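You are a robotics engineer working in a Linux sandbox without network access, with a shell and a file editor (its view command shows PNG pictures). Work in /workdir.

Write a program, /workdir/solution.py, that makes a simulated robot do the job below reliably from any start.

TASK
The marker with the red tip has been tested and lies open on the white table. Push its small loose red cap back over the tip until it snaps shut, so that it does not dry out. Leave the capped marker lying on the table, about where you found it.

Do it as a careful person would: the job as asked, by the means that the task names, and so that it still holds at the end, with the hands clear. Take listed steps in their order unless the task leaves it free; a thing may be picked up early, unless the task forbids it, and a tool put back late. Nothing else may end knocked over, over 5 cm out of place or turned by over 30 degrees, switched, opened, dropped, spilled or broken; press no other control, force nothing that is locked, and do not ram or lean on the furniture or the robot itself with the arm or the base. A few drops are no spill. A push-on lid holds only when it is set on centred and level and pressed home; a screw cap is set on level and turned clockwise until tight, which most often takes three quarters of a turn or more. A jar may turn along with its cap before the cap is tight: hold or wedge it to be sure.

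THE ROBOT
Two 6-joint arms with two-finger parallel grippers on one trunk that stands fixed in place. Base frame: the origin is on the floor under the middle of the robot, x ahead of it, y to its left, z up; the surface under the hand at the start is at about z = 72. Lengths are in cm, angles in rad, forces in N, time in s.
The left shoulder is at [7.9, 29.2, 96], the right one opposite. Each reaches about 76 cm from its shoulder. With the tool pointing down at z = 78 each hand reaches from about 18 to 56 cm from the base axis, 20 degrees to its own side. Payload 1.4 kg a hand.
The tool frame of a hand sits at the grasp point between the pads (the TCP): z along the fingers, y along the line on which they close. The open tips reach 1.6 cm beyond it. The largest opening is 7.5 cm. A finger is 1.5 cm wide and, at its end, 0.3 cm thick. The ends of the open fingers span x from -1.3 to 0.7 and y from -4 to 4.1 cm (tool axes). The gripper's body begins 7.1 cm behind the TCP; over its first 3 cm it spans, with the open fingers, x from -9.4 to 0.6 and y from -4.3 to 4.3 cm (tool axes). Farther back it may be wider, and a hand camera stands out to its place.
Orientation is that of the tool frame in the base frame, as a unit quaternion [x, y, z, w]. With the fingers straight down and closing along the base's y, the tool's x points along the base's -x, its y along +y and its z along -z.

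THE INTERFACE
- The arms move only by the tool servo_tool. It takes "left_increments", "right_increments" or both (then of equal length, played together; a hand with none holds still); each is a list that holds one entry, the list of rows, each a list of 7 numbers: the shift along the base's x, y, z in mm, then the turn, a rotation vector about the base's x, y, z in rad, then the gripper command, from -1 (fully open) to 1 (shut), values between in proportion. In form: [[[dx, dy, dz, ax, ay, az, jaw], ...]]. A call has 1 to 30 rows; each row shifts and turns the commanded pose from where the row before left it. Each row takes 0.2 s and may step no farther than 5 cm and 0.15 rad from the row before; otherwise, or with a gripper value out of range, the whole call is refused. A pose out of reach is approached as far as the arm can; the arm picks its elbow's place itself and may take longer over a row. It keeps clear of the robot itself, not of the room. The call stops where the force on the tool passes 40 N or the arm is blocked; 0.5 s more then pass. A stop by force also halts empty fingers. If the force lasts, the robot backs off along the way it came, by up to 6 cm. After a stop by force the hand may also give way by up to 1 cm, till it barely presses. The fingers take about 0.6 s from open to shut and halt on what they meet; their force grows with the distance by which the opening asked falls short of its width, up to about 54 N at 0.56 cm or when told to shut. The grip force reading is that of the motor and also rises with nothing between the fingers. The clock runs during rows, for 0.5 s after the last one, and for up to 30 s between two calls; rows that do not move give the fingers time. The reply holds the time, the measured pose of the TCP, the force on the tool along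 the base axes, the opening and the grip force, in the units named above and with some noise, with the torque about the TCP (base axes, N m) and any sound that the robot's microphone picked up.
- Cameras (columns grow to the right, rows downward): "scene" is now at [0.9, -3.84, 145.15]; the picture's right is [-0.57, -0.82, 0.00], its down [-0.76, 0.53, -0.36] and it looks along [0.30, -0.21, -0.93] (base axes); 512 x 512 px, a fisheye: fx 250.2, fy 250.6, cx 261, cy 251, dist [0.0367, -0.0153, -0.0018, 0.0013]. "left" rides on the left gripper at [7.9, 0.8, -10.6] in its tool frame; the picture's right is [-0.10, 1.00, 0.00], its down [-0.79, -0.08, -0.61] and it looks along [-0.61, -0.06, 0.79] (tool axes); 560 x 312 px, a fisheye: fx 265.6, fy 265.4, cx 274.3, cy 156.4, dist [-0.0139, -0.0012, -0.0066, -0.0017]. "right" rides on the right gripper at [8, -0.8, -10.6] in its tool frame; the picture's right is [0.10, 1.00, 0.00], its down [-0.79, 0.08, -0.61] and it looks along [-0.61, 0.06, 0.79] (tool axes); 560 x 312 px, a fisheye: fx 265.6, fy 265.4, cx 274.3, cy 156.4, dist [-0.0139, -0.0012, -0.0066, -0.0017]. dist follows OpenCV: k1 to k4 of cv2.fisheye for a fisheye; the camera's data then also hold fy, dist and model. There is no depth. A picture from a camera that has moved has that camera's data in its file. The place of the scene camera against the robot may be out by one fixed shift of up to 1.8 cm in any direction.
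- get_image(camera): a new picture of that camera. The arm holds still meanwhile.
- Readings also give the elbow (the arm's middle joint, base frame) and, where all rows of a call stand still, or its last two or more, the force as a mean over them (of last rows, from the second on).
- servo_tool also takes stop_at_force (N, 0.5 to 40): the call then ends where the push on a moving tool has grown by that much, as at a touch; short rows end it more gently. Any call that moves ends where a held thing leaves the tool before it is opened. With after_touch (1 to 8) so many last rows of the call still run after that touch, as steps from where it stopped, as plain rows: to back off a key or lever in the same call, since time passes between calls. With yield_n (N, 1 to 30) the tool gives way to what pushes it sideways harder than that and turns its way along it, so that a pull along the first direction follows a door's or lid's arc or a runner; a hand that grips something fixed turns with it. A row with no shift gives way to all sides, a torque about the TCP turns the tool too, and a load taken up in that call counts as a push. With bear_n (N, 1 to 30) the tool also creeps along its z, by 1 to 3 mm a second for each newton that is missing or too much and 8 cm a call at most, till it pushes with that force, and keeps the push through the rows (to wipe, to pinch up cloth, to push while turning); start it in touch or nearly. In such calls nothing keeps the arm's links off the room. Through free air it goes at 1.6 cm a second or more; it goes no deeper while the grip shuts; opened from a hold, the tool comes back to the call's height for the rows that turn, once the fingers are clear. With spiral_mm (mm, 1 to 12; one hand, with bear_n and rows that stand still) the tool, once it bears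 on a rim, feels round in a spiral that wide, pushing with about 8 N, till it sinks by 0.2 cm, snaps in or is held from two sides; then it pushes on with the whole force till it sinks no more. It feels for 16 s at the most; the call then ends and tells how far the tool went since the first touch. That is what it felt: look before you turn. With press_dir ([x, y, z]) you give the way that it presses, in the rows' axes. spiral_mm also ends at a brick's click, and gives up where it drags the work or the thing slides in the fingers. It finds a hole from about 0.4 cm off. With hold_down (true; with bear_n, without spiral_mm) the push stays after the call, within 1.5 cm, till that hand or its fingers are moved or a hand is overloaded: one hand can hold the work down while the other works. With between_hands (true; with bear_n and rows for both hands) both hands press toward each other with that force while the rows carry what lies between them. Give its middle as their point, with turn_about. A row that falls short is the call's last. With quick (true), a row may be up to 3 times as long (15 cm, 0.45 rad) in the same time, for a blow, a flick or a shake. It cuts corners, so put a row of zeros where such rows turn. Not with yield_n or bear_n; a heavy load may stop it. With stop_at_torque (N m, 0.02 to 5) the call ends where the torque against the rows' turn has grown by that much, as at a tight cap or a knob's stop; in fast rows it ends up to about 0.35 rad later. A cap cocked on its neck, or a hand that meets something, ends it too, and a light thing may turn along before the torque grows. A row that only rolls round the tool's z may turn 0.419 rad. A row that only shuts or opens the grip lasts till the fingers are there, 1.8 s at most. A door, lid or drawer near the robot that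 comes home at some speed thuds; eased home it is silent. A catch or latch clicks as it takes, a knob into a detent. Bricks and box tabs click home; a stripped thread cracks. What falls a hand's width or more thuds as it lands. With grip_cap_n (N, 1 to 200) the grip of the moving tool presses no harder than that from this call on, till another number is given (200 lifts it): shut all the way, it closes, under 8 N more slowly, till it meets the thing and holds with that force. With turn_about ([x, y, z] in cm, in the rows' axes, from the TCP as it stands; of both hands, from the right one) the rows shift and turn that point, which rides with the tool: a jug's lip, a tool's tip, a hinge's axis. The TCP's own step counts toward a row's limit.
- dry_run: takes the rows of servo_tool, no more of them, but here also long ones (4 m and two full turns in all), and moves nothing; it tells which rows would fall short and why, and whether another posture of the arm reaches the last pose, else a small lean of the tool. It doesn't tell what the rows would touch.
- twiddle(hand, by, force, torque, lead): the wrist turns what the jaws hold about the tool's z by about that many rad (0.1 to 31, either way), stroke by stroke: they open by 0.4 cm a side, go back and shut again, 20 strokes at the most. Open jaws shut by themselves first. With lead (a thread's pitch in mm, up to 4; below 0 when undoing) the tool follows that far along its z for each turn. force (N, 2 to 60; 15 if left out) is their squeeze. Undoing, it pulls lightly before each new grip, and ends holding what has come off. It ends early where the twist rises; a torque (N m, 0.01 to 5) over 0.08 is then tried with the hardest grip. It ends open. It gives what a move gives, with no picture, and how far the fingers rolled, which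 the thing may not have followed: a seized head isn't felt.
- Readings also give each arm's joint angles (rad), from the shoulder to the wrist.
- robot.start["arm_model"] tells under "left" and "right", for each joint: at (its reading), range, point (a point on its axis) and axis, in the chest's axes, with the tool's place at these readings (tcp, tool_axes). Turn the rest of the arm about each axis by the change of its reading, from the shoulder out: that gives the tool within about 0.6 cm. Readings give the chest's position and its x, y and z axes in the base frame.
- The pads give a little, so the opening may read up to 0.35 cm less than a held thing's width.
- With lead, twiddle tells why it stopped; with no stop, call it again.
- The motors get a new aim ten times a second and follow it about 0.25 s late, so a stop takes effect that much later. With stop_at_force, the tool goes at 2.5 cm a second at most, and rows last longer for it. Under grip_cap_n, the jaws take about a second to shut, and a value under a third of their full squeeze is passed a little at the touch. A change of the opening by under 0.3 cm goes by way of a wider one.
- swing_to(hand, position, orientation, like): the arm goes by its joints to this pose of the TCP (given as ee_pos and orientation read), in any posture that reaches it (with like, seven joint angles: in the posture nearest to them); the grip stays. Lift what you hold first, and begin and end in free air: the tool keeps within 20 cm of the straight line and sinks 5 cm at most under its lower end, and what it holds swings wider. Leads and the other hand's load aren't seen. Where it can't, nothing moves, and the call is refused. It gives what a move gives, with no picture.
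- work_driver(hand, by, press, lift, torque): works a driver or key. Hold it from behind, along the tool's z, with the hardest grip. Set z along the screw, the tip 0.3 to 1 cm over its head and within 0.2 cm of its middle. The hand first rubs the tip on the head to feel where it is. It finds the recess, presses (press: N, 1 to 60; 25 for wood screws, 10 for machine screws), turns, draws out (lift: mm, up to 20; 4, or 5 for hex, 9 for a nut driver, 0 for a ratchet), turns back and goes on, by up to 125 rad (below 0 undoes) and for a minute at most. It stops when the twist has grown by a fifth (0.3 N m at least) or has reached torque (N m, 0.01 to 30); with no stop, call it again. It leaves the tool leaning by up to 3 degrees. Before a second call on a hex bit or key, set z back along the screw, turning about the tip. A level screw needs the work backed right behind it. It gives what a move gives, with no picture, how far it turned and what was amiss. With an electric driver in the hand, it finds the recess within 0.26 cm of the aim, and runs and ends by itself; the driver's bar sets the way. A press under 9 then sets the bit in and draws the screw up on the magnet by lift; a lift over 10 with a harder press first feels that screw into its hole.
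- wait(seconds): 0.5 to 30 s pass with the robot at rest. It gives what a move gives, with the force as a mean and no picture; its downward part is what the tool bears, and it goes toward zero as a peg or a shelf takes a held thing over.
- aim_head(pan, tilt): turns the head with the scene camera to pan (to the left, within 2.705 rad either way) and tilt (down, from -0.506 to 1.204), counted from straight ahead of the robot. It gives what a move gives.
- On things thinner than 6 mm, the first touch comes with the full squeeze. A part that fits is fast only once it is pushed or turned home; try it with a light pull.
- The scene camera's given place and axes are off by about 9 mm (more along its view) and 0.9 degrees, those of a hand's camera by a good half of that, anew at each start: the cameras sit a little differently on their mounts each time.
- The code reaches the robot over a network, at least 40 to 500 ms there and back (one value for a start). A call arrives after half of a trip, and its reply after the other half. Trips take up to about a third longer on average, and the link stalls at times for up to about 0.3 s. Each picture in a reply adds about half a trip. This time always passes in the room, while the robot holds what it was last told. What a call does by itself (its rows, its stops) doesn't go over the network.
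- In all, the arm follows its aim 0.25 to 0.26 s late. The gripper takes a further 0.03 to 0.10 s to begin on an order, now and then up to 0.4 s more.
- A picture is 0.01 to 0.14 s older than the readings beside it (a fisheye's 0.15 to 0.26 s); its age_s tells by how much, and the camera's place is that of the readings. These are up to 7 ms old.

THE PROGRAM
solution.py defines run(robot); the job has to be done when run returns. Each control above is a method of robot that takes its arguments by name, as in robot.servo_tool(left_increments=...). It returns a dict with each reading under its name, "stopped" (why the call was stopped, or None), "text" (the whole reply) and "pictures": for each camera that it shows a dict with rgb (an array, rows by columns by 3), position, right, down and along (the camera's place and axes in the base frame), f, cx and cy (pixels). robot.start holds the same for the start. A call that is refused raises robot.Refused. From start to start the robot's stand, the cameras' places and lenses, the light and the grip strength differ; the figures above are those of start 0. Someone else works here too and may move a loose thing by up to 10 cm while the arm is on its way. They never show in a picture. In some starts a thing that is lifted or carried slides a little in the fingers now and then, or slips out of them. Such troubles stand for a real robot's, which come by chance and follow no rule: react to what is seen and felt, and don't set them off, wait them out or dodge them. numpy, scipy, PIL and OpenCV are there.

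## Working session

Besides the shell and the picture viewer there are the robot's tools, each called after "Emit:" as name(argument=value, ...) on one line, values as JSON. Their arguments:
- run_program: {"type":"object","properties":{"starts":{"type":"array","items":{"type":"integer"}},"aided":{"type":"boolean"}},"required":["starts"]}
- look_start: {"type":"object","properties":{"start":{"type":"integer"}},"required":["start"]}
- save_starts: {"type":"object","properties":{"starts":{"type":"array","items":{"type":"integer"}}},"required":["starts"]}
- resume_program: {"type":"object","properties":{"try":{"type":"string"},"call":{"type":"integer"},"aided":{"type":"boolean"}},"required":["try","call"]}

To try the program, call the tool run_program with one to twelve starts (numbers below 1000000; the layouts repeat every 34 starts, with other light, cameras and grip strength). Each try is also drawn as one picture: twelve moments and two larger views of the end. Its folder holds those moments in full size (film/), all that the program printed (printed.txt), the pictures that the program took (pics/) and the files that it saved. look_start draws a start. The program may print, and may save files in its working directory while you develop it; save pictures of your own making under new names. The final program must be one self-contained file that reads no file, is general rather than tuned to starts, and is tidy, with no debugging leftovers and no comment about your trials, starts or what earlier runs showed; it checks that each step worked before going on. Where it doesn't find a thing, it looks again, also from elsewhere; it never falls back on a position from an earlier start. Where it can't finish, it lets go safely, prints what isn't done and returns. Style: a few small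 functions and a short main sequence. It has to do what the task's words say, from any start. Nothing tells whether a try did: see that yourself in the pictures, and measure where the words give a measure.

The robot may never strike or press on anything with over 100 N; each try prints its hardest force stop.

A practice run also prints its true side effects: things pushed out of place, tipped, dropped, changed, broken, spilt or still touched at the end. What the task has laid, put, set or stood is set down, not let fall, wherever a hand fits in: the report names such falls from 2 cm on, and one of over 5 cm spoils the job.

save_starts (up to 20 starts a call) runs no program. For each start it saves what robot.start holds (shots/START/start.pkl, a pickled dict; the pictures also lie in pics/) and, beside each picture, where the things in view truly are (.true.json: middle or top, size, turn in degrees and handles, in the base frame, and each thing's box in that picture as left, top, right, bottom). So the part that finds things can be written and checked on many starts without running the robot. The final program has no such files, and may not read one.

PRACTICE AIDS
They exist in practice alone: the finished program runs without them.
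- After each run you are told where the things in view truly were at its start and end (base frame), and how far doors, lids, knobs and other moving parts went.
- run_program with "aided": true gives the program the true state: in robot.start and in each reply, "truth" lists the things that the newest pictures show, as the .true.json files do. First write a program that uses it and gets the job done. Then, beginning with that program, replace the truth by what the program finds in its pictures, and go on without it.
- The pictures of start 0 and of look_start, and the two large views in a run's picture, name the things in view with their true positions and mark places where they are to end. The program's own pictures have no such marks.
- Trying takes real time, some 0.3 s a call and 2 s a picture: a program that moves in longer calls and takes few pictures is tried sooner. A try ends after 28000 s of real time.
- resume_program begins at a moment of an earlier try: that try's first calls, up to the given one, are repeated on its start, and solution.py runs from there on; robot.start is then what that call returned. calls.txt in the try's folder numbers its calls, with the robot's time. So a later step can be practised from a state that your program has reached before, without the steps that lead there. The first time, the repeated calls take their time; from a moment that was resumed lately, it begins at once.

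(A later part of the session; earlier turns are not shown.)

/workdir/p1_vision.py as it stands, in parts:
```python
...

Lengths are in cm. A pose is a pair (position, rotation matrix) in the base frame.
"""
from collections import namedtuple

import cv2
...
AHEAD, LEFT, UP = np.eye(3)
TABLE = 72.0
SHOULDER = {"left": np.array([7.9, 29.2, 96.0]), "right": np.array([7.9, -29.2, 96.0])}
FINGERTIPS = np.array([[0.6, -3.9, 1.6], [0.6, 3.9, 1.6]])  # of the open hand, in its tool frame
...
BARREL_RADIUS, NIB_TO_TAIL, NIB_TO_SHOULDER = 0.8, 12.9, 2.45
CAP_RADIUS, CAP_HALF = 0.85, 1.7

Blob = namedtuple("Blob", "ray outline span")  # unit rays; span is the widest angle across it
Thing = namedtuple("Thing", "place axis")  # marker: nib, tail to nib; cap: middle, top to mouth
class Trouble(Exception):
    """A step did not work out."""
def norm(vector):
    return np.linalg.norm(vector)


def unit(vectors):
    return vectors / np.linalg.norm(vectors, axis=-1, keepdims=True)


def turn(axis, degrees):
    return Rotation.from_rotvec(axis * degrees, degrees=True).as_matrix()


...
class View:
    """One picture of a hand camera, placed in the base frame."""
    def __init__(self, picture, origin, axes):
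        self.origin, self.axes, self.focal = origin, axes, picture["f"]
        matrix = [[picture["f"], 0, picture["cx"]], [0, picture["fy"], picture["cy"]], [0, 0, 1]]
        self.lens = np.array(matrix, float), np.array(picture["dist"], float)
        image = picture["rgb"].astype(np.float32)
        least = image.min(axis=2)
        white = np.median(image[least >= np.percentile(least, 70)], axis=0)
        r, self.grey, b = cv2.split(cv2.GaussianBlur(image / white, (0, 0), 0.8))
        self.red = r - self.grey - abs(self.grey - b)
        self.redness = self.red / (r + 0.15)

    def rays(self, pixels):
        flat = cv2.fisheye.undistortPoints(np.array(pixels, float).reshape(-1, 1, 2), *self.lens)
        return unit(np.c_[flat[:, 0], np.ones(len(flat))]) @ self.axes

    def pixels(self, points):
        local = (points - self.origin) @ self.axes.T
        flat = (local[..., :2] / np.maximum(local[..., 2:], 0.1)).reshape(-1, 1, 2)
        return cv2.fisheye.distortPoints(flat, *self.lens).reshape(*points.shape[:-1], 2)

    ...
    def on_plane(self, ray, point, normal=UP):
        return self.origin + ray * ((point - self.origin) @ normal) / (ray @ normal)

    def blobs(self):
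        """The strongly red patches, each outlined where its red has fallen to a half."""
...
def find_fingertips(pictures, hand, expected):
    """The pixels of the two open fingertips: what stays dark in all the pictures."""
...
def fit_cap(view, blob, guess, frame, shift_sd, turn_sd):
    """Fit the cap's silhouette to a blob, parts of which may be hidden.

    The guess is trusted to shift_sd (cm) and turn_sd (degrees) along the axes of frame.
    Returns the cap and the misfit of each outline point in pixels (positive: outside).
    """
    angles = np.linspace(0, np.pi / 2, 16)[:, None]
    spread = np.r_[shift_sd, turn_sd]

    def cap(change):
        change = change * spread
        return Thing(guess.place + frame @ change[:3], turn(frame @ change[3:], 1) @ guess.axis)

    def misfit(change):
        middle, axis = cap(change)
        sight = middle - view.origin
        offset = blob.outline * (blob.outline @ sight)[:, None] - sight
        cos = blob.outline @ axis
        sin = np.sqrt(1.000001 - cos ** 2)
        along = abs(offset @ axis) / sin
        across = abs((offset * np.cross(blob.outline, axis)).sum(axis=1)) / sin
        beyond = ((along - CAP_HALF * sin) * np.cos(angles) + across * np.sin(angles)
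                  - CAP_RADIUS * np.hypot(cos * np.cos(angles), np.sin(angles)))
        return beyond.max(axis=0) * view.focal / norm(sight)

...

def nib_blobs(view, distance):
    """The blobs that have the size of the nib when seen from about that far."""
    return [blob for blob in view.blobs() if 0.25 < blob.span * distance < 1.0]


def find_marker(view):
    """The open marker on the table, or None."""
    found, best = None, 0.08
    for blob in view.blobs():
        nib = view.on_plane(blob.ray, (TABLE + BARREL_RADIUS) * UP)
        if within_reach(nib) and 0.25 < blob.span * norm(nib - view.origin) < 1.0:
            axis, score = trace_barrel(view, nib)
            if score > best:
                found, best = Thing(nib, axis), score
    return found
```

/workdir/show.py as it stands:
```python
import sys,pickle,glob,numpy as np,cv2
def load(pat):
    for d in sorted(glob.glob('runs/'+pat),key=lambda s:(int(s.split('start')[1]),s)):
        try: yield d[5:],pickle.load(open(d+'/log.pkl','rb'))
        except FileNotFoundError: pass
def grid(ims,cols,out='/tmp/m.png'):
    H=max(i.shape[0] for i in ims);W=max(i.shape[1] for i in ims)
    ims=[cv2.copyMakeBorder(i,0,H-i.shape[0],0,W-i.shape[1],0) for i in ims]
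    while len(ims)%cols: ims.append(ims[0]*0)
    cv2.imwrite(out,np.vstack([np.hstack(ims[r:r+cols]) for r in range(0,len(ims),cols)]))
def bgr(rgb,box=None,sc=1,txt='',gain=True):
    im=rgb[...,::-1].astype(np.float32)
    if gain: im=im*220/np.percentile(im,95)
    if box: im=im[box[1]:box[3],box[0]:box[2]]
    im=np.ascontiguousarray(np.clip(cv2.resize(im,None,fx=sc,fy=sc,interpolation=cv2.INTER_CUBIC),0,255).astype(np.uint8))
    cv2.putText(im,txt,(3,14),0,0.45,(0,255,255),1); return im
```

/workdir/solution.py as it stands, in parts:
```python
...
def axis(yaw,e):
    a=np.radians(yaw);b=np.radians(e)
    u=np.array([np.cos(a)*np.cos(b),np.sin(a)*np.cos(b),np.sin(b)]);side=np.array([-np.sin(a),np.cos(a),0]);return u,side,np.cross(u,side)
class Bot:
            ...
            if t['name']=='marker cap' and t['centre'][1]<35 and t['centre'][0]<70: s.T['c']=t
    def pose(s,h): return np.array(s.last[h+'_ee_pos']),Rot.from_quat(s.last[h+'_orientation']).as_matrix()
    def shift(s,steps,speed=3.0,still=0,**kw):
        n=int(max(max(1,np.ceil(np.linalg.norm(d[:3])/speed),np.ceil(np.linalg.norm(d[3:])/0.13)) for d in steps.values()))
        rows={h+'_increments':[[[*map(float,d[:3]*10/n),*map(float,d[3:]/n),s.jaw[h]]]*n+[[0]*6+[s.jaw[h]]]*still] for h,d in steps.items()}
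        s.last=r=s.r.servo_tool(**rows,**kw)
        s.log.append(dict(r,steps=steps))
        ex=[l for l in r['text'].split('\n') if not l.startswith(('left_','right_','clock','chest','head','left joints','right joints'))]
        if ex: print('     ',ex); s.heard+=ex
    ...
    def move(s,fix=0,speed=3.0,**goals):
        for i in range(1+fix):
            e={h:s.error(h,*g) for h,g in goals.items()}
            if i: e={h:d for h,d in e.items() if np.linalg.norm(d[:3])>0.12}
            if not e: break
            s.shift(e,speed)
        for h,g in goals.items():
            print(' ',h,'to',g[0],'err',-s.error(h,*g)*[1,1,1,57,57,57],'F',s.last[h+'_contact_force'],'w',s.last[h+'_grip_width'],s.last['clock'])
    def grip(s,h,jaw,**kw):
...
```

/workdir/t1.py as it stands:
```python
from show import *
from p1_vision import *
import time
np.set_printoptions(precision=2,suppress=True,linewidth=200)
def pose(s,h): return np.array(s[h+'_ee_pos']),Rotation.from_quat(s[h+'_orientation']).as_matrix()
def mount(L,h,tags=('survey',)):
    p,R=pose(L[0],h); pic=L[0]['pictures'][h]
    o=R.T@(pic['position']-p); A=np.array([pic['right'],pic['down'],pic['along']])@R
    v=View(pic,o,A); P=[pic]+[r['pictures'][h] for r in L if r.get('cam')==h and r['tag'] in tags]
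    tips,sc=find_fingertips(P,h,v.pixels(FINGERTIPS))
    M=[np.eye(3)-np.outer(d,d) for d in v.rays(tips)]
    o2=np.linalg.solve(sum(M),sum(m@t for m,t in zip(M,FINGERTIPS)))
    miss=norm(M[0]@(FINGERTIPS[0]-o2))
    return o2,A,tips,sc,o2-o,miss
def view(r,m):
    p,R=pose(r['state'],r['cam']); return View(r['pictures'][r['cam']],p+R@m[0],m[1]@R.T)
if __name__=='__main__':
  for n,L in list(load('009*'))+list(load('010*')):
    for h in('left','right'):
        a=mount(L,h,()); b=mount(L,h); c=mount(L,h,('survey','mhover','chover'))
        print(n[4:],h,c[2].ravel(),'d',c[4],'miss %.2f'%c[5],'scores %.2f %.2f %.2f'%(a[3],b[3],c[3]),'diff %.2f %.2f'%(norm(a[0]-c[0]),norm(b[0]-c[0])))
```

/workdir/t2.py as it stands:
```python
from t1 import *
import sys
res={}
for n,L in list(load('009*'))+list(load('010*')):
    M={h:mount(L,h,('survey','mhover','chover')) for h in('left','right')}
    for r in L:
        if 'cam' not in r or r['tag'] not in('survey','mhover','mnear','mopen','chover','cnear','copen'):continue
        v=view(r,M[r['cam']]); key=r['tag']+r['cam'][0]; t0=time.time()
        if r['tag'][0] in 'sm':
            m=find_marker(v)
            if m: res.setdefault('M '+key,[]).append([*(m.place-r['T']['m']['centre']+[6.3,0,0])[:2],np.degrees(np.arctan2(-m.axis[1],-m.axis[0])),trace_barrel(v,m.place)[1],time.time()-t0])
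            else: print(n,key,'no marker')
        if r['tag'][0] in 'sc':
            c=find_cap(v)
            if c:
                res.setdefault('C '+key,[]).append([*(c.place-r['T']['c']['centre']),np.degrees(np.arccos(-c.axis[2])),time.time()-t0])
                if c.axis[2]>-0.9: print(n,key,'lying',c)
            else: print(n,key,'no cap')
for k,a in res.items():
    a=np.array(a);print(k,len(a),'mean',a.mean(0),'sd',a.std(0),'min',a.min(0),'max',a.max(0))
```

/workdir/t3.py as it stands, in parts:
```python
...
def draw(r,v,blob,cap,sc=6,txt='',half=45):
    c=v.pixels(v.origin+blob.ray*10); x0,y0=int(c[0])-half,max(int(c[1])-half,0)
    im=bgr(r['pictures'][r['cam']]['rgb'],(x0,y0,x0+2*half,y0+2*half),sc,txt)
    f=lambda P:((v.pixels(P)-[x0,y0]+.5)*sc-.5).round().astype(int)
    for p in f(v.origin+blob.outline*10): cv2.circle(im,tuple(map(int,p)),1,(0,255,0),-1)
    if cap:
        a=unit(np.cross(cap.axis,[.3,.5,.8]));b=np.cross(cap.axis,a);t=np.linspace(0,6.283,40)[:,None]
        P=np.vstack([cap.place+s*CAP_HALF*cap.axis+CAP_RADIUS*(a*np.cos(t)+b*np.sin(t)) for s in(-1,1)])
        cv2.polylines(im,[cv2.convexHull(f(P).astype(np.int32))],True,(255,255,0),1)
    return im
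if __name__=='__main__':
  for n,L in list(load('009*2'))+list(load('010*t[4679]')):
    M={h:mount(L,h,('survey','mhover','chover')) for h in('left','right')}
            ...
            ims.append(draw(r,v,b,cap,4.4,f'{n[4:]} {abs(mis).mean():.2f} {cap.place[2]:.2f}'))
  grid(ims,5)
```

```bash
cd /workdir; cat > t5.py <<'E'
from t1 import *
T=np.linspace(0,np.pi,31)[:,None]
def sd(o,rays,c,a,rm,rt,H):
    s=c-o; off=rays*(rays@s)[:,None]-s; cos=rays@a; sin=np.sqrt(1-cos**2)
    al=off@a/sin; ac=abs((off*np.cross(rays,a)).sum(1))/sin
    e=np.hypot(cos*np.cos(T),np.sin(T)); h=H*sin*np.cos(T)
    return (al*np.cos(T)+ac*np.sin(T)-np.maximum(h+rm*e,-h+rt*e)).max(0)*265.6/norm(s)
Ls=list(load('009*'))+list(load('010*'))
Ms=[mount(L,'left',('survey','chover')) for n,L in Ls]
for mode in('plain','gamma','rg','nosmooth'):
  out=[]
  for (n,L),M in zip(Ls,Ms):
    row=[]
    for tag in('chover','cnear','copen'):
        r=[r for r in L if r.get('tag')==tag][0]
        v=view(r,M); c0=np.array(r['T']['c']['centre'])
        img=r['pictures']['left']['rgb'].astype(np.float32); least=img.min(2); img=img/np.median(img[least>=np.percentile(least,70)],axis=0)
        if mode=='gamma': R,G,B=cv2.split(cv2.GaussianBlur(img**2.2,(0,0),.8)); v.red=R-(G+B)/2
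        if mode=='rg': R,G,B=cv2.split(cv2.GaussianBlur(img,(0,0),.8)); v.red=R-(G+B)/2
        if mode=='nosmooth': R,G,B=cv2.split(cv2.GaussianBlur(img,(0,0),.5)); v.red=R-(G+B)/2
        b=max(v.blobs(),key=lambda b:b.ray@unit(c0-v.origin))
        f=least_squares(lambda x:np.r_[sd(v.origin,b.outline,x[:3],turn(x[3:6],1)@-UP,.85,x[6],1.7),x[3:6]/3],np.r_[v.on_plane(b.ray,c0),0,0,0,.78],loss='soft_l1',f_scale=.4)
        row+=[f.x[2]-73.7,f.x[6],abs(f.fun[:-3]).mean()]
    out.append(row)
  out=np.array(out);print(mode,out.mean(0),out.std(0),'sd diff',(out[:,0]-out[:,6]).std())
  print(out[:,6])
E
python3 t5.py
```

```text
plain [-0.86  0.73  0.28 -0.63  0.75  0.26 -0.51  0.75  0.29] [0.54 0.09 0.18 0.34 0.05 0.13 0.3  0.01 0.05] sd diff 0.48113840365216043
[-1.19 -0.37 -0.6  -0.57 -0.36 -0.46 -0.19 -0.62 -0.42 -0.8  -0.11 -0.57 -0.   -0.81]
gamma [-0.09  0.79  0.19 -0.17  0.79  0.24 -0.26  0.77  0.44] [0.51 0.01 0.02 0.32 0.04 0.04 0.32 0.04 0.39] sd diff 0.21542664071894613
[-0.8  -0.37 -0.26 -0.39 -0.03 -0.32  0.14 -0.51 -0.13 -0.66  0.23 -0.33  0.32 -0.54]
rg [-1.05  0.78  0.18 -0.64  0.76  0.2  -0.42  0.73  0.34] [0.28 0.01 0.02 0.29 0.01 0.01 0.24 0.05 0.21] sd diff 0.20900541044144752
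[-0.26 -0.38 -0.61 -0.54 -0.33 -0.4  -0.13 -0.58 -0.41 -0.81 -0.08 -0.54  0.02 -0.81]
nosmooth [-0.96  0.74  0.23 -0.71  0.76  0.21 -0.5   0.75  0.28] [0.47 0.07 0.16 0.29 0.01 0.02 0.28 0.01 0.05] sd diff 0.3662072895534473
[-1.07 -0.4  -0.64 -0.56 -0.38 -0.44 -0.19 -0.58 -0.46 -0.83 -0.12 -0.57 -0.01 -0.81]
```

```bash
cd /workdir; python3 - <<'E'
import re
s=open('p1_vision.py').read()
s=s.replace("CAP_RADIUS, CAP_HALF = 0.85, 1.7","CAP_RADIUS, CAP_TOP_RADIUS, CAP_HALF = 0.85, 0.78, 1.7\nEDGE_LOSS = 0.6  # pixels that a red patch loses to its bright surroundings")
s=s.replace("""        self.red = r - self.grey - abs(self.grey - b)
        self.redness = self.red / (r + 0.15)""","""        self.red = r - (self.grey + b) / 2
        self.redness = (r - self.grey - abs(self.grey - b)) / (r + 0.15)""")
s=s.replace("angles = np.linspace(0, np.pi / 2, 16)[:, None]","angles = np.linspace(0, np.pi, 31)[:, None]\n    lengthwise, crosswise = np.cos(angles), np.sin(angles)")
s=s.replace("""        along = abs(offset @ axis) / sin
""","""        along = offset @ axis / sin
""")
s=s.replace("""        beyond = ((along - CAP_HALF * sin) * np.cos(angles) + across * np.sin(angles)
                  - CAP_RADIUS * np.hypot(cos * np.cos(angles), np.sin(angles)))
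        return beyond.max(axis=0) * view.focal / norm(sight)""","""        end, rim = CAP_HALF * sin * lengthwise, np.hypot(cos * lengthwise, crosswise)
        extent = np.maximum(CAP_RADIUS * rim + end, CAP_TOP_RADIUS * rim - end)
        beyond = (along * lengthwise + across * crosswise - extent).max(axis=0)
        return beyond * view.focal / norm(sight) + EDGE_LOSS""")
open('p1_vision.py','w').write(s)
s=open('t3.py').read()
s=s.replace("s*CAP_HALF*cap.axis+CAP_RADIUS*","s*CAP_HALF*cap.axis+(CAP_RADIUS if s>0 else CAP_TOP_RADIUS)*").replace("list(load('009*2'))+list(load('010*t[4679]'))","list(load('009*'))+list(load('010*'))").replace("4.4","2.6").replace("grid(ims,5)","grid(ims,7)")
open('t3.py','w').write(s)
E
python3 t3.py; python3 t2.py | grep -v "^M"
```

```text
009_start0 surveyl no marker
009_start2 surveyr no cap
009_start2 surveyl no cap
009_start2 mopenr no marker
010_start3 surveyr no cap
010_start5 surveyr no cap
010_start6 surveyl no cap
010_start6 mopenr no marker
010_start7 surveyr no cap
010_start9 surveyr no cap
010_start9 surveyl no cap
010_start10 surveyr no cap
010_start10 surveyl no marker
010_start10 surveyl no cap
010_start11 surveyr no cap
010_start13 surveyr no cap
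010_start13 surveyl no cap
010_start14 surveyr no cap
010_start14 surveyl no cap
C surveyr 5 mean [-0.22  0.26 -0.44  4.09  0.09] sd [0.98 1.28 0.36 0.42 0.01] min [-1.44 -1.88 -1.07  3.56  0.08] max [1.2  1.99 0.02 4.74 0.11]
C surveyl 8 mean [-0.1  -0.2  -0.3   2.27  0.11] sd [0.49 0.79 0.28 0.93 0.03] min [-0.93 -1.56 -0.63  1.27  0.08] max [0.56 0.67 0.33 4.03 0.18]
C choverl 14 mean [ 0.11 -0.64 -0.23  2.5   0.07] sd [0.29 0.88 0.26 1.09 0.01] min [-0.23 -2.15 -0.77  0.77  0.06] max [0.76 0.67 0.26 4.79 0.09]
C cnearl 14 mean [ 0.14 -0.59 -0.24  2.36  0.1 ] sd [0.19 0.7  0.29 1.19 0.01] min [-0.18 -1.77 -0.8   0.26  0.09] max [0.49 0.54 0.36 4.77 0.12]
C copenl 14 mean [ 0.26 -0.59 -0.29  2.58  0.1 ] sd [0.18 0.65 0.26 0.83 0.01] min [-0.07 -1.6  -0.78  1.32  0.09] max [0.65 0.43 0.23 3.86 0.11]
```

View /tmp/m.png

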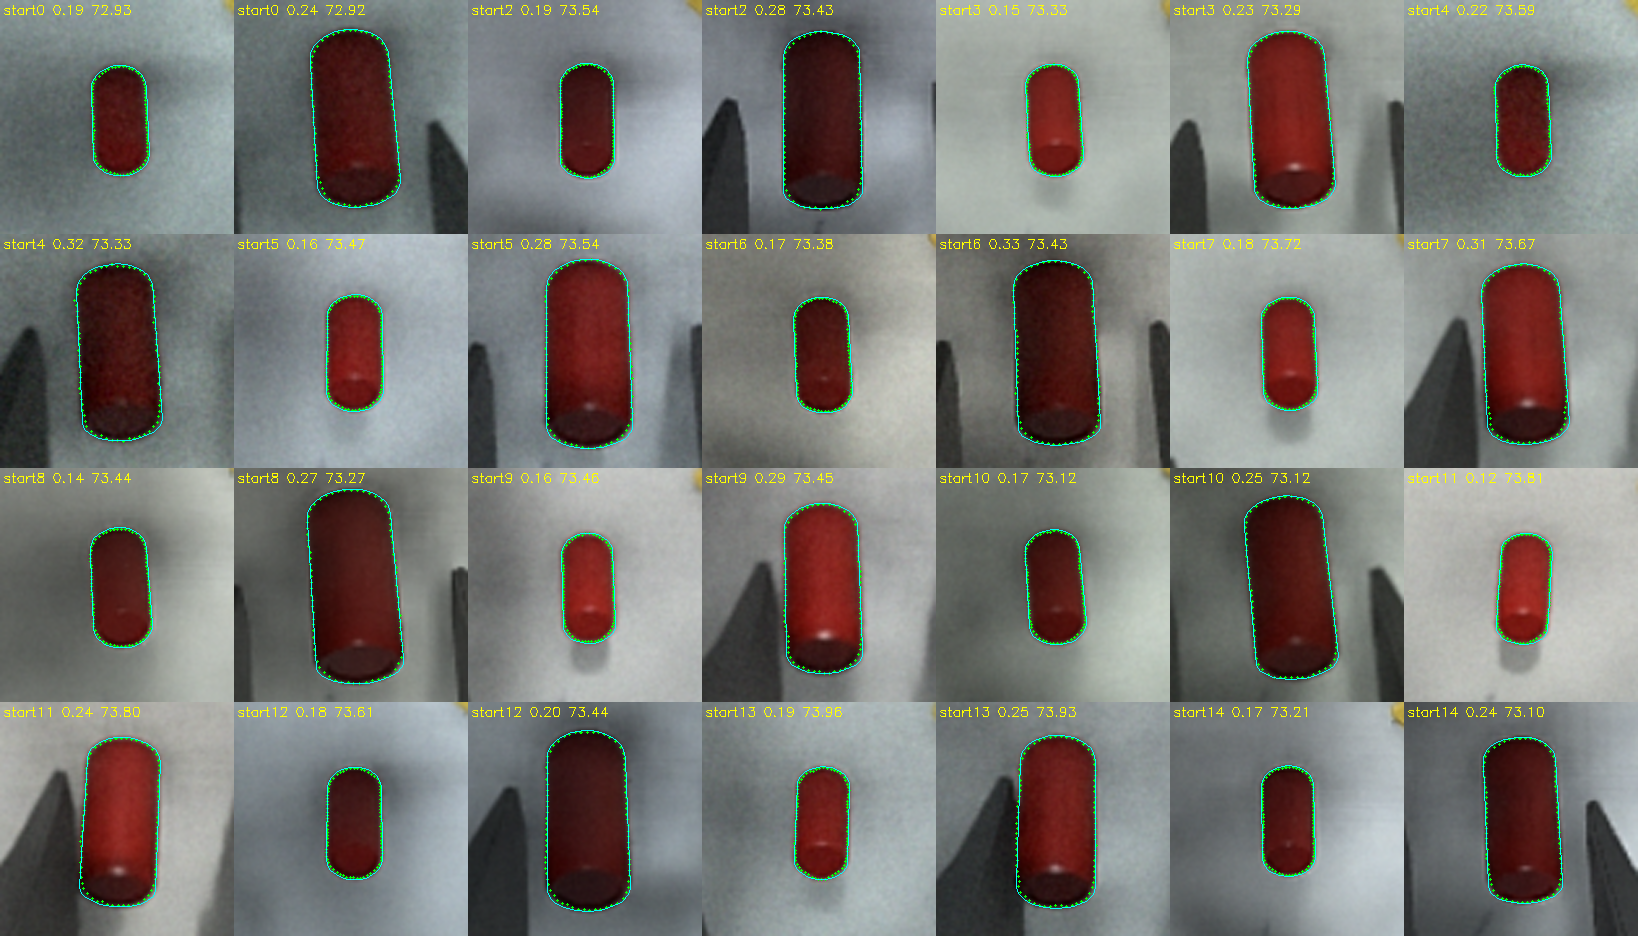

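```bash
cd /workdir; sed -i 's/CAP_RADIUS, CAP_TOP_RADIUS, CAP_HALF = 0.85, 0.78, 1.7/CAP_RADIUS, CAP_TOP_RADIUS, CAP_HALF = 0.835, 0.765, 1.67/' p1_vision.py
python3 - <<'E'
s=open('/workdir/p1_vision.py').read()
a=s.index('def nib_blobs'); b=s.index('def find_marker')
s=s[:a]+s[b:]
open('/workdir/p1_vision.py','w').write(s)
E
cat > p2_motion.py <<'E'


def find_nib(view, near, within):
    """The ray to the nib-sized blob that passes nearest to a point, or None."""
    sight = near - view.origin
    rays = [blob.ray for blob in view.blobs() if 0.25 < blob.span * norm(sight) < 1.0]
    ray = max(rays, key=lambda ray: ray @ sight, default=None)
    return ray if ray is not None and norm(np.cross(ray, sight)) < within else None


def find_cap_blob(view, near, within):
    """The cap-sized blob that lies nearest to a point, or None."""
    sight = near - view.origin
    blobs = [blob for blob in view.blobs() if 1.3 < blob.span * norm(sight) < 5.0]
    blob = max(blobs, key=lambda blob: blob.ray @ sight, default=None)
    return blob if blob is not None and norm(np.cross(blob.ray, sight)) < within else None


def mouth(cap):
    return cap.place + CAP_HALF * cap.axis


# ---------------------------------------------------------------- the robot

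class Bot:
    """The robot, its latest readings and what is known about the work."""

    def __init__(self, robot):
        self.robot, self.readings = robot, robot.start
        self.opening = {"left": WIDE, "right": WIDE}
        self.held = {}  # hand: the thing in its tool frame
        self.found_at = {}  # hand: the pose in which it first took its thing
        self.snapped = False
        self.mount, self.mount_score, self.open_pictures = {}, {}, {}
        for hand in self.opening:
            picture, (place, rotation) = robot.start["pictures"][hand], self.pose(hand)
            axes = np.array([picture["right"], picture["down"], picture["along"]])
            self.mount[hand] = (picture["position"] - place) @ rotation, axes @ rotation
            self.mount_score[hand], self.open_pictures[hand] = 0.8, [picture]

    def pose(self, hand):
        rotation = Rotation.from_quat(self.readings[hand + "_orientation"]).as_matrix()
        return np.array(self.readings[hand + "_ee_pos"]), rotation

    def listen(self, reply):
        for sound in re.findall(r"\b(snap|pop)\b", " ".join(re.findall("heard:.*", reply["text"]))):
            self.snapped = sound == "snap"

    def play(self, hand, steps, **options):
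        """Run steps (a shift in cm and a rotation vector each) and check what the hands hold."""
        jaw = 1 - 2 * self.opening[hand] / WIDE
        rows = [[*(10 * step[:3]).tolist(), *step[3:].tolist(), jaw] for step in steps]
        for first in range(0, len(rows), 30):
            self.readings = self.robot.servo_tool(**{hand + "_increments": [rows[first:first + 30]]}, **options)
            self.listen(self.readings)
            for holder in list(self.held):
                if self.readings[holder + "_grip_width"] < 1.0:
                    del self.held[holder]
                    raise Trouble(f"the {holder} hand has lost its hold")
            if self.readings["stopped"]:
                raise Trouble(f"the {hand} hand was stopped: {self.readings['stopped']}")

    def shift(self, hand, shift, spin=np.zeros(3), pace=2.0, **options):
        count = int(max(norm(shift) / pace, norm(spin) / 0.12)) + 1
        self.play(hand, [np.r_[shift, spin] / count] * count + [np.zeros(6)], **options)

    def move(self, hand, place, rotation, pace=2.0, corrections=0):
        """Go to a pose; each correction takes up what the soft joints have left over."""
        for attempt in range(1 + corrections):
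            now, turned = self.pose(hand)
            if attempt and norm(place - now) < 0.15:
                break
            self.shift(hand, place - now, Rotation.from_matrix(rotation @ turned.T).as_rotvec(), pace)
        if norm(place - self.pose(hand)[0]) > 3:
            raise Trouble(f"the {hand} hand cannot reach {place.round(1)}")

    def set_fingers(self, hand, opening):
        self.opening[hand] = opening
        self.play(hand, np.zeros((4, 6)))

    def touch_down(self, hand):
        self.play(hand, np.zeros((5, 6)), bear_n=2)

    def look(self, hand):
        reply = self.robot.get_image(camera=hand)
        self.listen(reply)
        picture = reply["pictures"][hand]
        if self.opening[hand] == WIDE and len(self.open_pictures[hand]) < 6:
            self.open_pictures[hand].append(picture)
            self.calibrate(hand)
        (place, rotation), (origin, axes) = self.pose(hand), self.mount[hand]
        return View(picture, place + rotation @ origin, axes @ rotation.T)

    def calibrate(self, hand):
        """Put the camera where the rays to the two fingertips say that it sits."""
        view = View(self.open_pictures[hand][0], *self.mount[hand])
        tips, score = find_fingertips(self.open_pictures[hand], hand, view.pixels(FINGERTIPS))
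        if score > self.mount_score[hand]:
            across = [np.eye(3) - np.outer(ray, ray) for ray in view.rays(tips)]
            origin = np.linalg.solve(sum(across), sum(a @ tip for a, tip in zip(across, FINGERTIPS)))
            self.mount[hand], self.mount_score[hand] = (origin, view.axes), score

    def hold(self, hand, thing):
        place, rotation = self.pose(hand)
        self.held[hand] = Thing((thing.place - place) @ rotation, thing.axis @ rotation)

    def in_hand(self, hand):
        (place, rotation), thing = self.pose(hand), self.held[hand]
        return Thing(place + rotation @ thing.place, rotation @ thing.axis)


# ---------------------------------------------------------------- picking up and putting down

def pointing_down(camera_side, lean=0.0):
    """Fingers down, then leaned by some degrees toward the side away from the camera."""
    x = unit(camera_side * [1, 1, 0])
    return np.column_stack([x, np.cross(-UP, x), -UP]) @ turn(LEFT, -lean)


def grasp_for_marker(marker):
    return marker.place - GRIP_BEHIND_NIB * marker.axis + 0.8 * UP, pointing_down(marker.axis)


def grasp_for_cap(cap):
    inward = (SHOULDER["left"] - cap.place) * [1, 1, 0]
    lean = np.clip(20 + 2.5 * (norm(inward) - 50), 20, 40)
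    return cap.place - 1.1 * cap.axis, pointing_down(inward, lean)


def search(bot, hand, find):
    """Look down on the table from one place after another."""
    bot.opening[hand] = WIDE
    for x, y in LOOKOUTS[hand]:
        bot.move(hand, np.array([x, y, TABLE + 16]), pointing_down(-AHEAD, -10), pace=3)
        thing = find(bot.look(hand))
        if thing:
            return thing
    raise Trouble(f"the {hand} camera does not find its thing")


def approach(bot, hand, find, grasp_for):
    """Come down over a thing, looking again on the way in case it has been moved."""
    thing, clearance = search(bot, hand, find), HIGH
    for _ in range(8):
        place, rotation = grasp_for(thing)
        bot.opening[hand] = WIDE if clearance == HIGH else NARROW
        bot.move(hand, place - clearance * rotation[:, 2], rotation, corrections=clearance == LOW)
        seen = find(bot.look(hand))
        stayed = seen and norm(seen.place - thing.place) < clearance / 3 and seen.axis @ thing.axis > 0.98
        if stayed and clearance == LOW:
            return seen
        if not stayed and clearance == LOW:
            bot.shift(hand, (LOW - HIGH) * rotation[:, 2])
        thing, clearance = seen or search(bot, hand, find), LOW if stayed else HIGH
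    raise Trouble(f"the {hand} hand does not get over its thing")


def close_on(bot, hand, thing, see_held):
    """Shut the fingers, make sure of the hold, and lift."""
    bot.set_fingers(hand, 0)
    if not 1.2 < bot.readings[hand + "_grip_width"] < 1.9:
        bot.set_fingers(hand, NARROW)
        raise Trouble(f"the {hand} hand has missed")
    bot.found_at.setdefault(hand, bot.pose(hand))
    bot.hold(hand, thing)
    bot.held[hand].place[1] = bot.held[hand].axis[1] = 0
    see_held(bot, bot.look(hand))
    bot.shift(hand, 3.5 * UP, pace=1)


def see_held_cap(bot, view):
    """Renew the cap's place in the left hand."""
    guess, rotation = bot.in_hand("left"), bot.pose("left")[1]
    blob = find_cap_blob(view, guess.place, 1.5)
    if blob:
        guess = Thing(view.origin + blob.ray * norm(guess.place - view.origin), guess.axis)
        cap, misfit = fit_cap(view, blob, guess, rotation, (0.4, 0.4, 0.4), (0.5, 2, 0.5))
        if np.median(abs(misfit)) < 0.8:
            bot.hold("left", cap)
            return cap
    raise Trouble("the cap is not seen in the left hand")


def see_held_marker(bot, view):
    """Renew the nib's place in the right hand."""
    guess, (place, rotation) = bot.in_hand("right"), bot.pose("right")
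    ray = find_nib(view, guess.place, 1.5)
    if ray is None:
        raise Trouble("the nib is not seen in the right hand")
    bot.hold("right", Thing(view.on_plane(ray, place + 0.8 * rotation[:, 2], rotation[:, 2]), rotation[:, 0]))
    return bot.in_hand("right")


def take_cap(bot):
    park(bot, "right")
    cap = approach(bot, "left", find_cap, grasp_for_cap)
    bot.move("left", *grasp_for_cap(cap), pace=0.7, corrections=2)
    close_on(bot, "left", cap, see_held_cap)


def take_marker(bot):
    park(bot, "left")
    marker = approach(bot, "right", find_marker, grasp_for_marker)
    place, rotation = grasp_for_marker(marker)
    bot.move("right", place + 0.4 * UP, rotation, pace=0.7, corrections=1)
    bot.touch_down("right")
    close_on(bot, "right", marker, see_held_marker)


def park(bot, hand):
    """Bring a hand to its own side: low if it holds something, else high."""
    place = np.array([27.0, 16.0 if hand == "left" else -24.0, TABLE + (6 if hand in bot.held else 18)])
    if hand not in bot.held and bot.pose(hand)[0][2] < TABLE + 8:
        bot.shift(hand, 7 * UP)
    lean = 20 if hand == "left" and hand in bot.held else 0
    bot.move(hand, place, pointing_down(-AHEAD, lean))


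def put_down(bot, hand):
    """Set the held thing down where it was found, let go and draw back."""
    place, rotation = bot.found_at[hand]
    bot.move(hand, place + 3 * UP, rotation, corrections=1)
    bot.move(hand, place + 0.5 * UP, rotation, pace=0.7, corrections=1)
    bot.touch_down(hand)
    del bot.held[hand]
    bot.set_fingers(hand, NARROW)
    bot.shift(hand, -8 * rotation[:, 2], pace=1)


# ---------------------------------------------------------------- capping

def present(bot):
    """Raise the nib to the meeting place and bring the cap before it, well apart."""
    nib, rotation = bot.held["right"], turn(ACROSS, -2) @ np.column_stack([LINE, -ACROSS, -NORMAL])
    bot.move("right", MEETING - rotation @ nib.place, rotation, corrections=1)
    cap = bot.held["left"]
    x = np.cross(LEFT, cap.axis)
    rotation = np.column_stack([ACROSS, -NORMAL, -LINE]) @ np.array([x, LEFT, cap.axis])
    bot.move("left", MEETING + (GAP + RUN_UP) * LINE - rotation @ mouth(cap), rotation, corrections=1)


def nib_from_left(bot):
    """The cap and the ray to the nib, as the left camera sees them."""
    view = bot.look("left")
    cap = see_held_cap(bot, view)
    ray = find_nib(view, bot.in_hand("right").place, 4.0)
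    return cap, view.origin, ray


def cap_from_right(bot, view, height):
    """The cap as the right camera sees it, given how far it lies above the marker, or None."""
    nib, rotation = bot.in_hand("right"), bot.pose("right")[1]
    blob = find_cap_blob(view, nib.place + 1.5 * nib.axis, 3.5)
    if blob is None:
        return None
    middle = view.on_plane(blob.ray, nib.place + height * NORMAL, NORMAL)
    guess = Thing(middle + CAP_HALF * nib.axis, -nib.axis)
    cap, misfit = fit_cap(view, blob, guess, rotation, (2, 2, 0.05), (1, 2, 10))
    return cap if np.mean(abs(misfit) < 0.8) > 0.4 else None


def nearest_on_ray(origin, ray, point):
    return origin + ray * (ray @ (point - origin))


def line_up(bot):
    """Bring the cap's mouth onto the marker's line, a little before the nib.

    Each try ends with the same run-up, so that the joints' friction takes the same toll.
    """
    cap, origin, ray = nib_from_left(bot)
    if ray is None:
        raise Trouble("the left camera does not see the nib")
    shift = nearest_on_ray(origin, ray, MEETING) + (GAP + RUN_UP) * LINE - mouth(cap)
    spin = np.zeros(3)
    for attempt in range(7):
        bot.shift("left", shift + 1.5 * LINE, spin, turn_about=(mouth(bot.in_hand("left")) - bot.pose("left")[0]).tolist())
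        bot.shift("left", -1.5 * LINE, pace=0.5)
        _, far_origin, far_ray = nib_from_left(bot)
        bot.shift("left", -RUN_UP * LINE, pace=0.5)
        cap, origin, ray = nib_from_left(bot)
        view = bot.look("right")
        nib = see_held_marker(bot, view)
        if far_ray is None:
            raise Trouble("the left camera does not see the nib")
        if ray is None:
            shift, spin = (RUN_UP + 0.8) * LINE, np.zeros(3)
            continue
        tip = nearest_on_ray(origin, ray, mouth(cap) - GAP * LINE)
        up = unit(np.cross(ACROSS, cap.axis))
        height = (mouth(cap) - tip) @ up
        side_view = cap_from_right(bot, view, height)
        if side_view is None:
            shift, spin = (RUN_UP - 0.8) * LINE - height * NORMAL, np.zeros(3)
            continue
        offset = mouth(side_view) - nib.place
        gap, aside, yaw = offset @ nib.axis, offset @ ACROSS, -side_view.axis @ ACROSS
        tip = nearest_on_ray(origin, ray, mouth(cap) - gap * LINE - aside * ACROSS)
        height = (mouth(cap) - tip) @ up
        drift = (nearest_on_ray(far_origin, far_ray, tip) - tip) @ NORMAL / RUN_UP
        pitch = -cap.axis @ NORMAL + np.clip(drift, -0.12, 0.12)
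        note("line", gap=gap, aside=aside, height=height, yaw=np.degrees(yaw), pitch=np.degrees(pitch), drift=np.degrees(drift))
        slack = 1 + attempt / 4
        if abs(height) < 0.06 * slack and abs(aside) < 0.2 and max(abs(yaw), abs(pitch)) < 0.03 * slack:
            return gap, aside
        shift = (RUN_UP + GAP - gap) * LINE - aside * ACROSS - (height - gap * pitch) * NORMAL
        spin = pitch * ACROSS - yaw * NORMAL
    raise Trouble("cap and marker do not come into line")


def slide_on(bot, gap, aside):
    """Slide the cap over the nib, steering it by the right camera."""
    for goal in (0.5, -0.5, -1.6):
        bot.shift("left", (goal - gap) * LINE - aside * ACROSS, pace=0.2)
        cap, nib = cap_from_right(bot, bot.look("right"), 0), bot.in_hand("right")
        if cap is None:
            gap, aside = goal, 0
            note("unseen")
            continue
        gap, aside = (mouth(cap) - nib.place) @ nib.axis, (mouth(cap) - nib.place) @ ACROSS
        note("slide", gap=gap, aside=aside)
    if gap > -1.0:
        raise Trouble("the cap catches on the tip")
    return gap


def press_home(bot, gap):
    """Push until the cap snaps, rocking it if need be, and ease off again."""
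    travel, pushed = gap + NIB_TO_SHOULDER, 0.0
    while not bot.snapped and pushed < travel + 1.8:
        bot.shift("left", -0.3 * LINE, pace=0.15)
        pushed += 0.3
    note("pushed", over=pushed - travel, snapped=bot.snapped)
    lean = np.zeros(3)
    for step in range(1, 17):
        if bot.snapped:
            break
        goal = 0.01 * step * (turn(LINE, 60 * step) @ ACROSS)
        pivot = mouth(bot.in_hand("left")) - bot.pose("left")[0]
        bot.shift("left", np.zeros(3), goal - lean, turn_about=pivot.tolist())
        lean = goal
        note("rock", step=step, snapped=bot.snapped)
    bot.shift("left", max(pushed - travel, 0) * LINE, pace=0.3)
    if not bot.snapped:
        raise Trouble("the cap does not snap shut")


def put_cap_on(bot):
    present(bot)
    try:
        press_home(bot, slide_on(bot, *line_up(bot)))
    except Trouble:
        if not bot.snapped:
            bot.shift("left", 6 * LINE, pace=0.5)
        raise


def release_cap(bot):
    del bot.held["left"]
    bot.set_fingers("left", NARROW)
    bot.shift("left", 7 * LINE, pace=1)
    park(bot, "left")


# ---------------------------------------------------------------- the job

def do_job(bot):
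    if not bot.snapped:
        if "left" not in bot.held:
            take_cap(bot)
        if "right" not in bot.held:
            take_marker(bot)
        put_cap_on(bot)
    if "left" in bot.held:
        release_cap(bot)
    put_down(bot, "right")
    bot.look("right")


def run(robot):
    bot = Bot(robot)
    for _ in range(4):
        try:
            do_job(bot)
            print("The marker is capped and lies where it was found.")
            return
        except Trouble as trouble:
            print(f"Trying again: {trouble}.")
E
python3 - <<'E'
s=open('/workdir/p1_vision.py').read()
s=s.replace("from collections import namedtuple\n","import re\nfrom collections import namedtuple\n")
s=s.replace("""Blob = namedtuple""","""WIDE, NARROW = 7.5, 4.2  # openings of the fingers
HIGH, LOW = 7.0, 3.0  # how far short of a grasp the hand stops to look
GRIP_BEHIND_NIB = 4.0
LOOKOUTS = {
    "left": [(38, 3), (30, 3), (40, 11), (38, -6), (28, -8), (22, 8), (40, 18)],
    "right": [(31, -12), (38, -12), (24, -12), (31, -21), (31, -3), (38, -21), (22, -21)],
}

# The nib is raised to MEETING and points along LINE; ACROSS is level and NORMAL points upward.
MEETING = np.array([38.0, -4.0, TABLE + 8.3])
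LINE, ACROSS, NORMAL = Rotation.from_euler("ZY", [105, -25], degrees=True).as_matrix().T
GAP, RUN_UP = 1.7, 3.0

Blob = namedtuple""",1)
open('/workdir/p1_vision.py','w').write(s)
E
cat > p3_dev.py <<'E'


import pickle, sys, traceback
LOG=[]; NOTES=open('notes.txt','w')
def note(what,**k):
    print(len(LOG),what,' '.join(f'{a}={np.round(b,2)}' for a,b in k.items()),file=NOTES,flush=True)
class Proxy:
    def __init__(s,r): s.r=r; s.start=r.start; s.state=r.start; LOG.append(dict(r.start,tag='start')); s.Refused=r.Refused; s.T={}
    def who(s): return '/'.join(f.name for f in traceback.extract_stack()[:-2] if 'solution' in f.filename and f.name not in('run','_run','do_job','play','look','<module>'))
    def servo_tool(s,**k):
        r=s.state=s.r.servo_tool(**k); LOG.append(dict(r,call=k,tag=s.who()))
        ex=[l for l in r['text'].split('\n') if not l.startswith(('left_','right_','clock','chest','head','left joints','right joints'))]
        if ex or r['stopped']: note(f"{s.who()} {ex} {r['stopped']}")
        return r
    def get_image(s,camera):
        r=s.r.get_image(camera=camera)
        for t in r.get('truth',[]):
            if t['centre'][1]<35 and t['centre'][0]<70 and t['name'] in('marker','marker cap'): s.T[t['name'][-1].replace('r','m').replace('p','c')]=t
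        LOG.append(dict(r,state=s.state,cam=camera,tag=s.who(),T=dict(s.T)))
        note(f"  pic {camera} {s.who()} t={s.state['clock']} "+' '.join(f"{k}{t['centre']} {t['tilt']}" for k,t in s.T.items()))
        return r
_run=run
def run(robot):
    try: _run(Proxy(robot))
    finally: pickle.dump(LOG,open('log.pkl','wb'))
E
cat p1_vision.py p2_motion.py p3_dev.py > solution.py; python3 -c "
import solution as s; print(s.LINE,s.ACROSS,s.NORMAL)"; rm -f notes.txt
```

```text
[-0.23456972  0.8754261   0.42261826] [-9.65925826e-01 -2.58819045e-01 -2.77555756e-17] [ 0.10938165 -0.40821789  0.90630779]
```

Emit:
run_program(starts=[3,4], aided=true)

```text
start 3: the program crashed; ended at 76 s after 58 calls; force stops 0; side effects: marker red was pushed out of place; marker red is still touched; marker red/cap is still touched; picture: runs/011_start3/film.png
truly, at the start (base frame, cm): marker middle [41.4, -10.0, 72.8], turned -90.0 degrees; refill pot cap middle [50.5, -27.5, 77.2], turned -2.0 degrees; ink refill pot middle [50.5, -27.5, 74.8], turned -2.0 degrees; refill pot cap middle [51.0, -35.5, 77.2], turned -16.0 degrees; ink refill pot middle [51.0, -35.5, 74.8], turned -16.0 degrees; refill pot cap middle [50.0, -43.5, 77.2], turned -32.0 degrees; marker cap middle [48.0, 4.0, 73.7], turned -90.0 degrees; ink refill pot middle [50.0, -43.5, 74.8], turned -32.0 degrees; ruler middle [48.8, 24.0, 72.1], turned -88.0 degrees
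truly, at the end (base frame, cm): marker middle [40.2, -11.1, 77.1], turned -173.0 degrees; marker cap middle [39.2, -6.1, 79.3], turned -20.0 degrees; refill pot cap middle [50.5, -27.5, 77.2], turned -2.0 degrees; ink refill pot middle [50.5, -27.5, 74.8], turned -2.0 degrees; refill pot cap middle [51.0, -35.5, 77.2], turned -16.0 degrees; ink refill pot middle [51.0, -35.5, 74.8], turned -16.0 degrees; ruler middle [48.8, 24.0, 72.1], turned -88.0 degrees; refill pot cap middle [50.0, -43.5, 77.2], turned -32.0 degrees; ink refill pot middle [50.0, -43.5, 74.8], turned -32.0 degrees; paper strip middle [73.1, 22.6, 72.4], its own corners [[58.2, 27.2, 72.0], [58.3, 17.9, 73.8], [88.0, 18.2, 73.3], [87.9, 27.6, 72.0]], 100% lying open
Traceback (most recent call last):
  File "solution.py", line 619, in run
    try: _run(Proxy(robot))
         ~~~~^^^^^^^^^^^^^^
  File "solution.py", line 591, in run
    do_job(bot)
    ~~~~~~^^^^^
  File "solution.py", line 580, in do_job
    put_cap_on(bot)
    ~~~~~~~~~~^^^^^
  File "solution.py", line 558, in put_cap_on
    press_home(bot, slide_on(bot, *line_up(bot)))
    ~~~~~~~~~~^^^^^^^^^^^^^^^^^^^^^^^^^^^^^^^^^^^
  File "solution.py", line 540, in press_home
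    note("pushed", over=pushed - travel, snapped=bot.snapped)
    ~~~~^^^^^^^^^^^^^^^^^^^^^^^^^^^^^^^^^^^^^^^^^^^^^^^^^^^^^
  File "solution.py", line 601, in note
    print(len(LOG),what,' '.join(f'{a}={np.round(b,2)}' for a,b in k.items()),file=NOTES,flush=True)
                        ~~~~~~~~^^^^^^^^^^^^^^^^^^^^^^^^^^^^^^^^^^^^^^^^^^^^^
  File "solution.py", line 601, in <genexpr>
    print(len(LOG),what,' '.join(f'{a}={np.round(b,2)}' for a,b in k.items()),file=NOTES,flush=True)
                                        ~~~~~~~~^^^^^
numpy._core._exceptions._UFuncOutputCastingError: Cannot cast ufunc 'multiply' output from dtype('float64') to dtype('bool') with casting rule 'same_kind'

start 4: the program crashed; ended at 92 s after 76 calls; force stops 0; side effects: marker red was pushed out of place; marker red is still touched; marker red/cap is still touched; picture: runs/011_start4/film.png
truly, at the start (base frame, cm): marker middle [31.4, -10.0, 72.8], turned -90.0 degrees; marker cap middle [38.0, 4.0, 73.7], turned -90.0 degrees; ruler middle [38.8, 24.0, 72.1], turned -88.0 degrees; refill pot cap middle [40.5, -27.5, 77.2], turned -2.0 degrees; ink refill pot middle [40.5, -27.5, 74.8], turned -2.0 degrees; refill pot cap middle [41.0, -35.5, 77.2], turned -16.0 degrees; paper strip middle [63.1, 22.6, 72.4], its own corners [[48.2, 27.2, 72.0], [48.3, 17.9, 73.8], [78.0, 18.2, 73.3], [77.9, 27.6, 72.0]], 100% lying open; ink refill pot middle [41.0, -35.5, 74.8], turned -16.0 degrees; refill pot cap middle [40.0, -43.5, 77.2], turned -32.0 degrees; ink refill pot middle [40.0, -43.5, 74.8], turned -32.0 degrees; marker cap middle [37.8, 51.8, 73.2], turned 178.0 degrees; marker cap middle [44.1, 51.8, 73.2], turned 2.0 degrees
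truly, at the end (base frame, cm): marker middle [40.1, -10.8, 76.8], turned -171.0 degrees; marker cap middle [39.3, -5.9, 79.2], turned -14.0 degrees; refill pot cap middle [40.5, -27.5, 77.2], turned -2.0 degrees; ink refill pot middle [40.5, -27.5, 74.8], turned -2.0 degrees; refill pot cap middle [41.0, -35.5, 77.2], turned -16.0 degrees; ink refill pot middle [41.0, -35.5, 74.8], turned -16.0 degrees; ruler middle [38.8, 24.0, 72.1], turned -88.0 degrees; refill pot cap middle [40.0, -43.5, 77.2], turned -32.0 degrees; ink refill pot middle [40.0, -43.5, 74.8], turned -32.0 degrees; paper strip middle [63.1, 22.6, 72.4], its own corners [[48.2, 27.2, 72.0], [48.3, 17.9, 73.8], [78.0, 18.2, 73.3], [77.9, 27.6, 72.0]], 100% lying open; marker cap middle [79.6, -3.5, 84.6], turned -44.0 degrees; pen cup middle [81.8, -2.1, 77.3], turned -90.0 degrees
Trying again: the left hand cannot reach [27. 16. 78.].
Traceback (most recent call last):
  File "solution.py", line 619, in run
    try: _run(Proxy(robot))
         ~~~~^^^^^^^^^^^^^^
  File "solution.py", line 591, in run
    do_job(bot)
    ~~~~~~^^^^^
  File "solution.py", line 580, in do_job
    put_cap_on(bot)
    ~~~~~~~~~~^^^^^
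  File "solution.py", line 558, in put_cap_on
    press_home(bot, slide_on(bot, *line_up(bot)))
    ~~~~~~~~~~^^^^^^^^^^^^^^^^^^^^^^^^^^^^^^^^^^^
  File "solution.py", line 540, in press_home
    note("pushed", over=pushed - travel, snapped=bot.snapped)
    ~~~~^^^^^^^^^^^^^^^^^^^^^^^^^^^^^^^^^^^^^^^^^^^^^^^^^^^^^
  File "solution.py", line 601, in note
    print(len(LOG),what,' '.join(f'{a}={np.round(b,2)}' for a,b in k.items()),file=NOTES,flush=True)
                        ~~~~~~~~^^^^^^^^^^^^^^^^^^^^^^^^^^^^^^^^^^^^^^^^^^^^^
  File "solution.py", line 601, in <genexpr>
    print(len(LOG),what,' '.join(f'{a}={np.round(b,2)}' for a,b in k.items()),file=NOTES,flush=True)
                                        ~~~~~~~~^^^^^
numpy._core._exceptions._UFuncOutputCastingError: Cannot cast ufunc 'multiply' output from dtype('float64') to dtype('bool') with casting rule 'same_kind'
```

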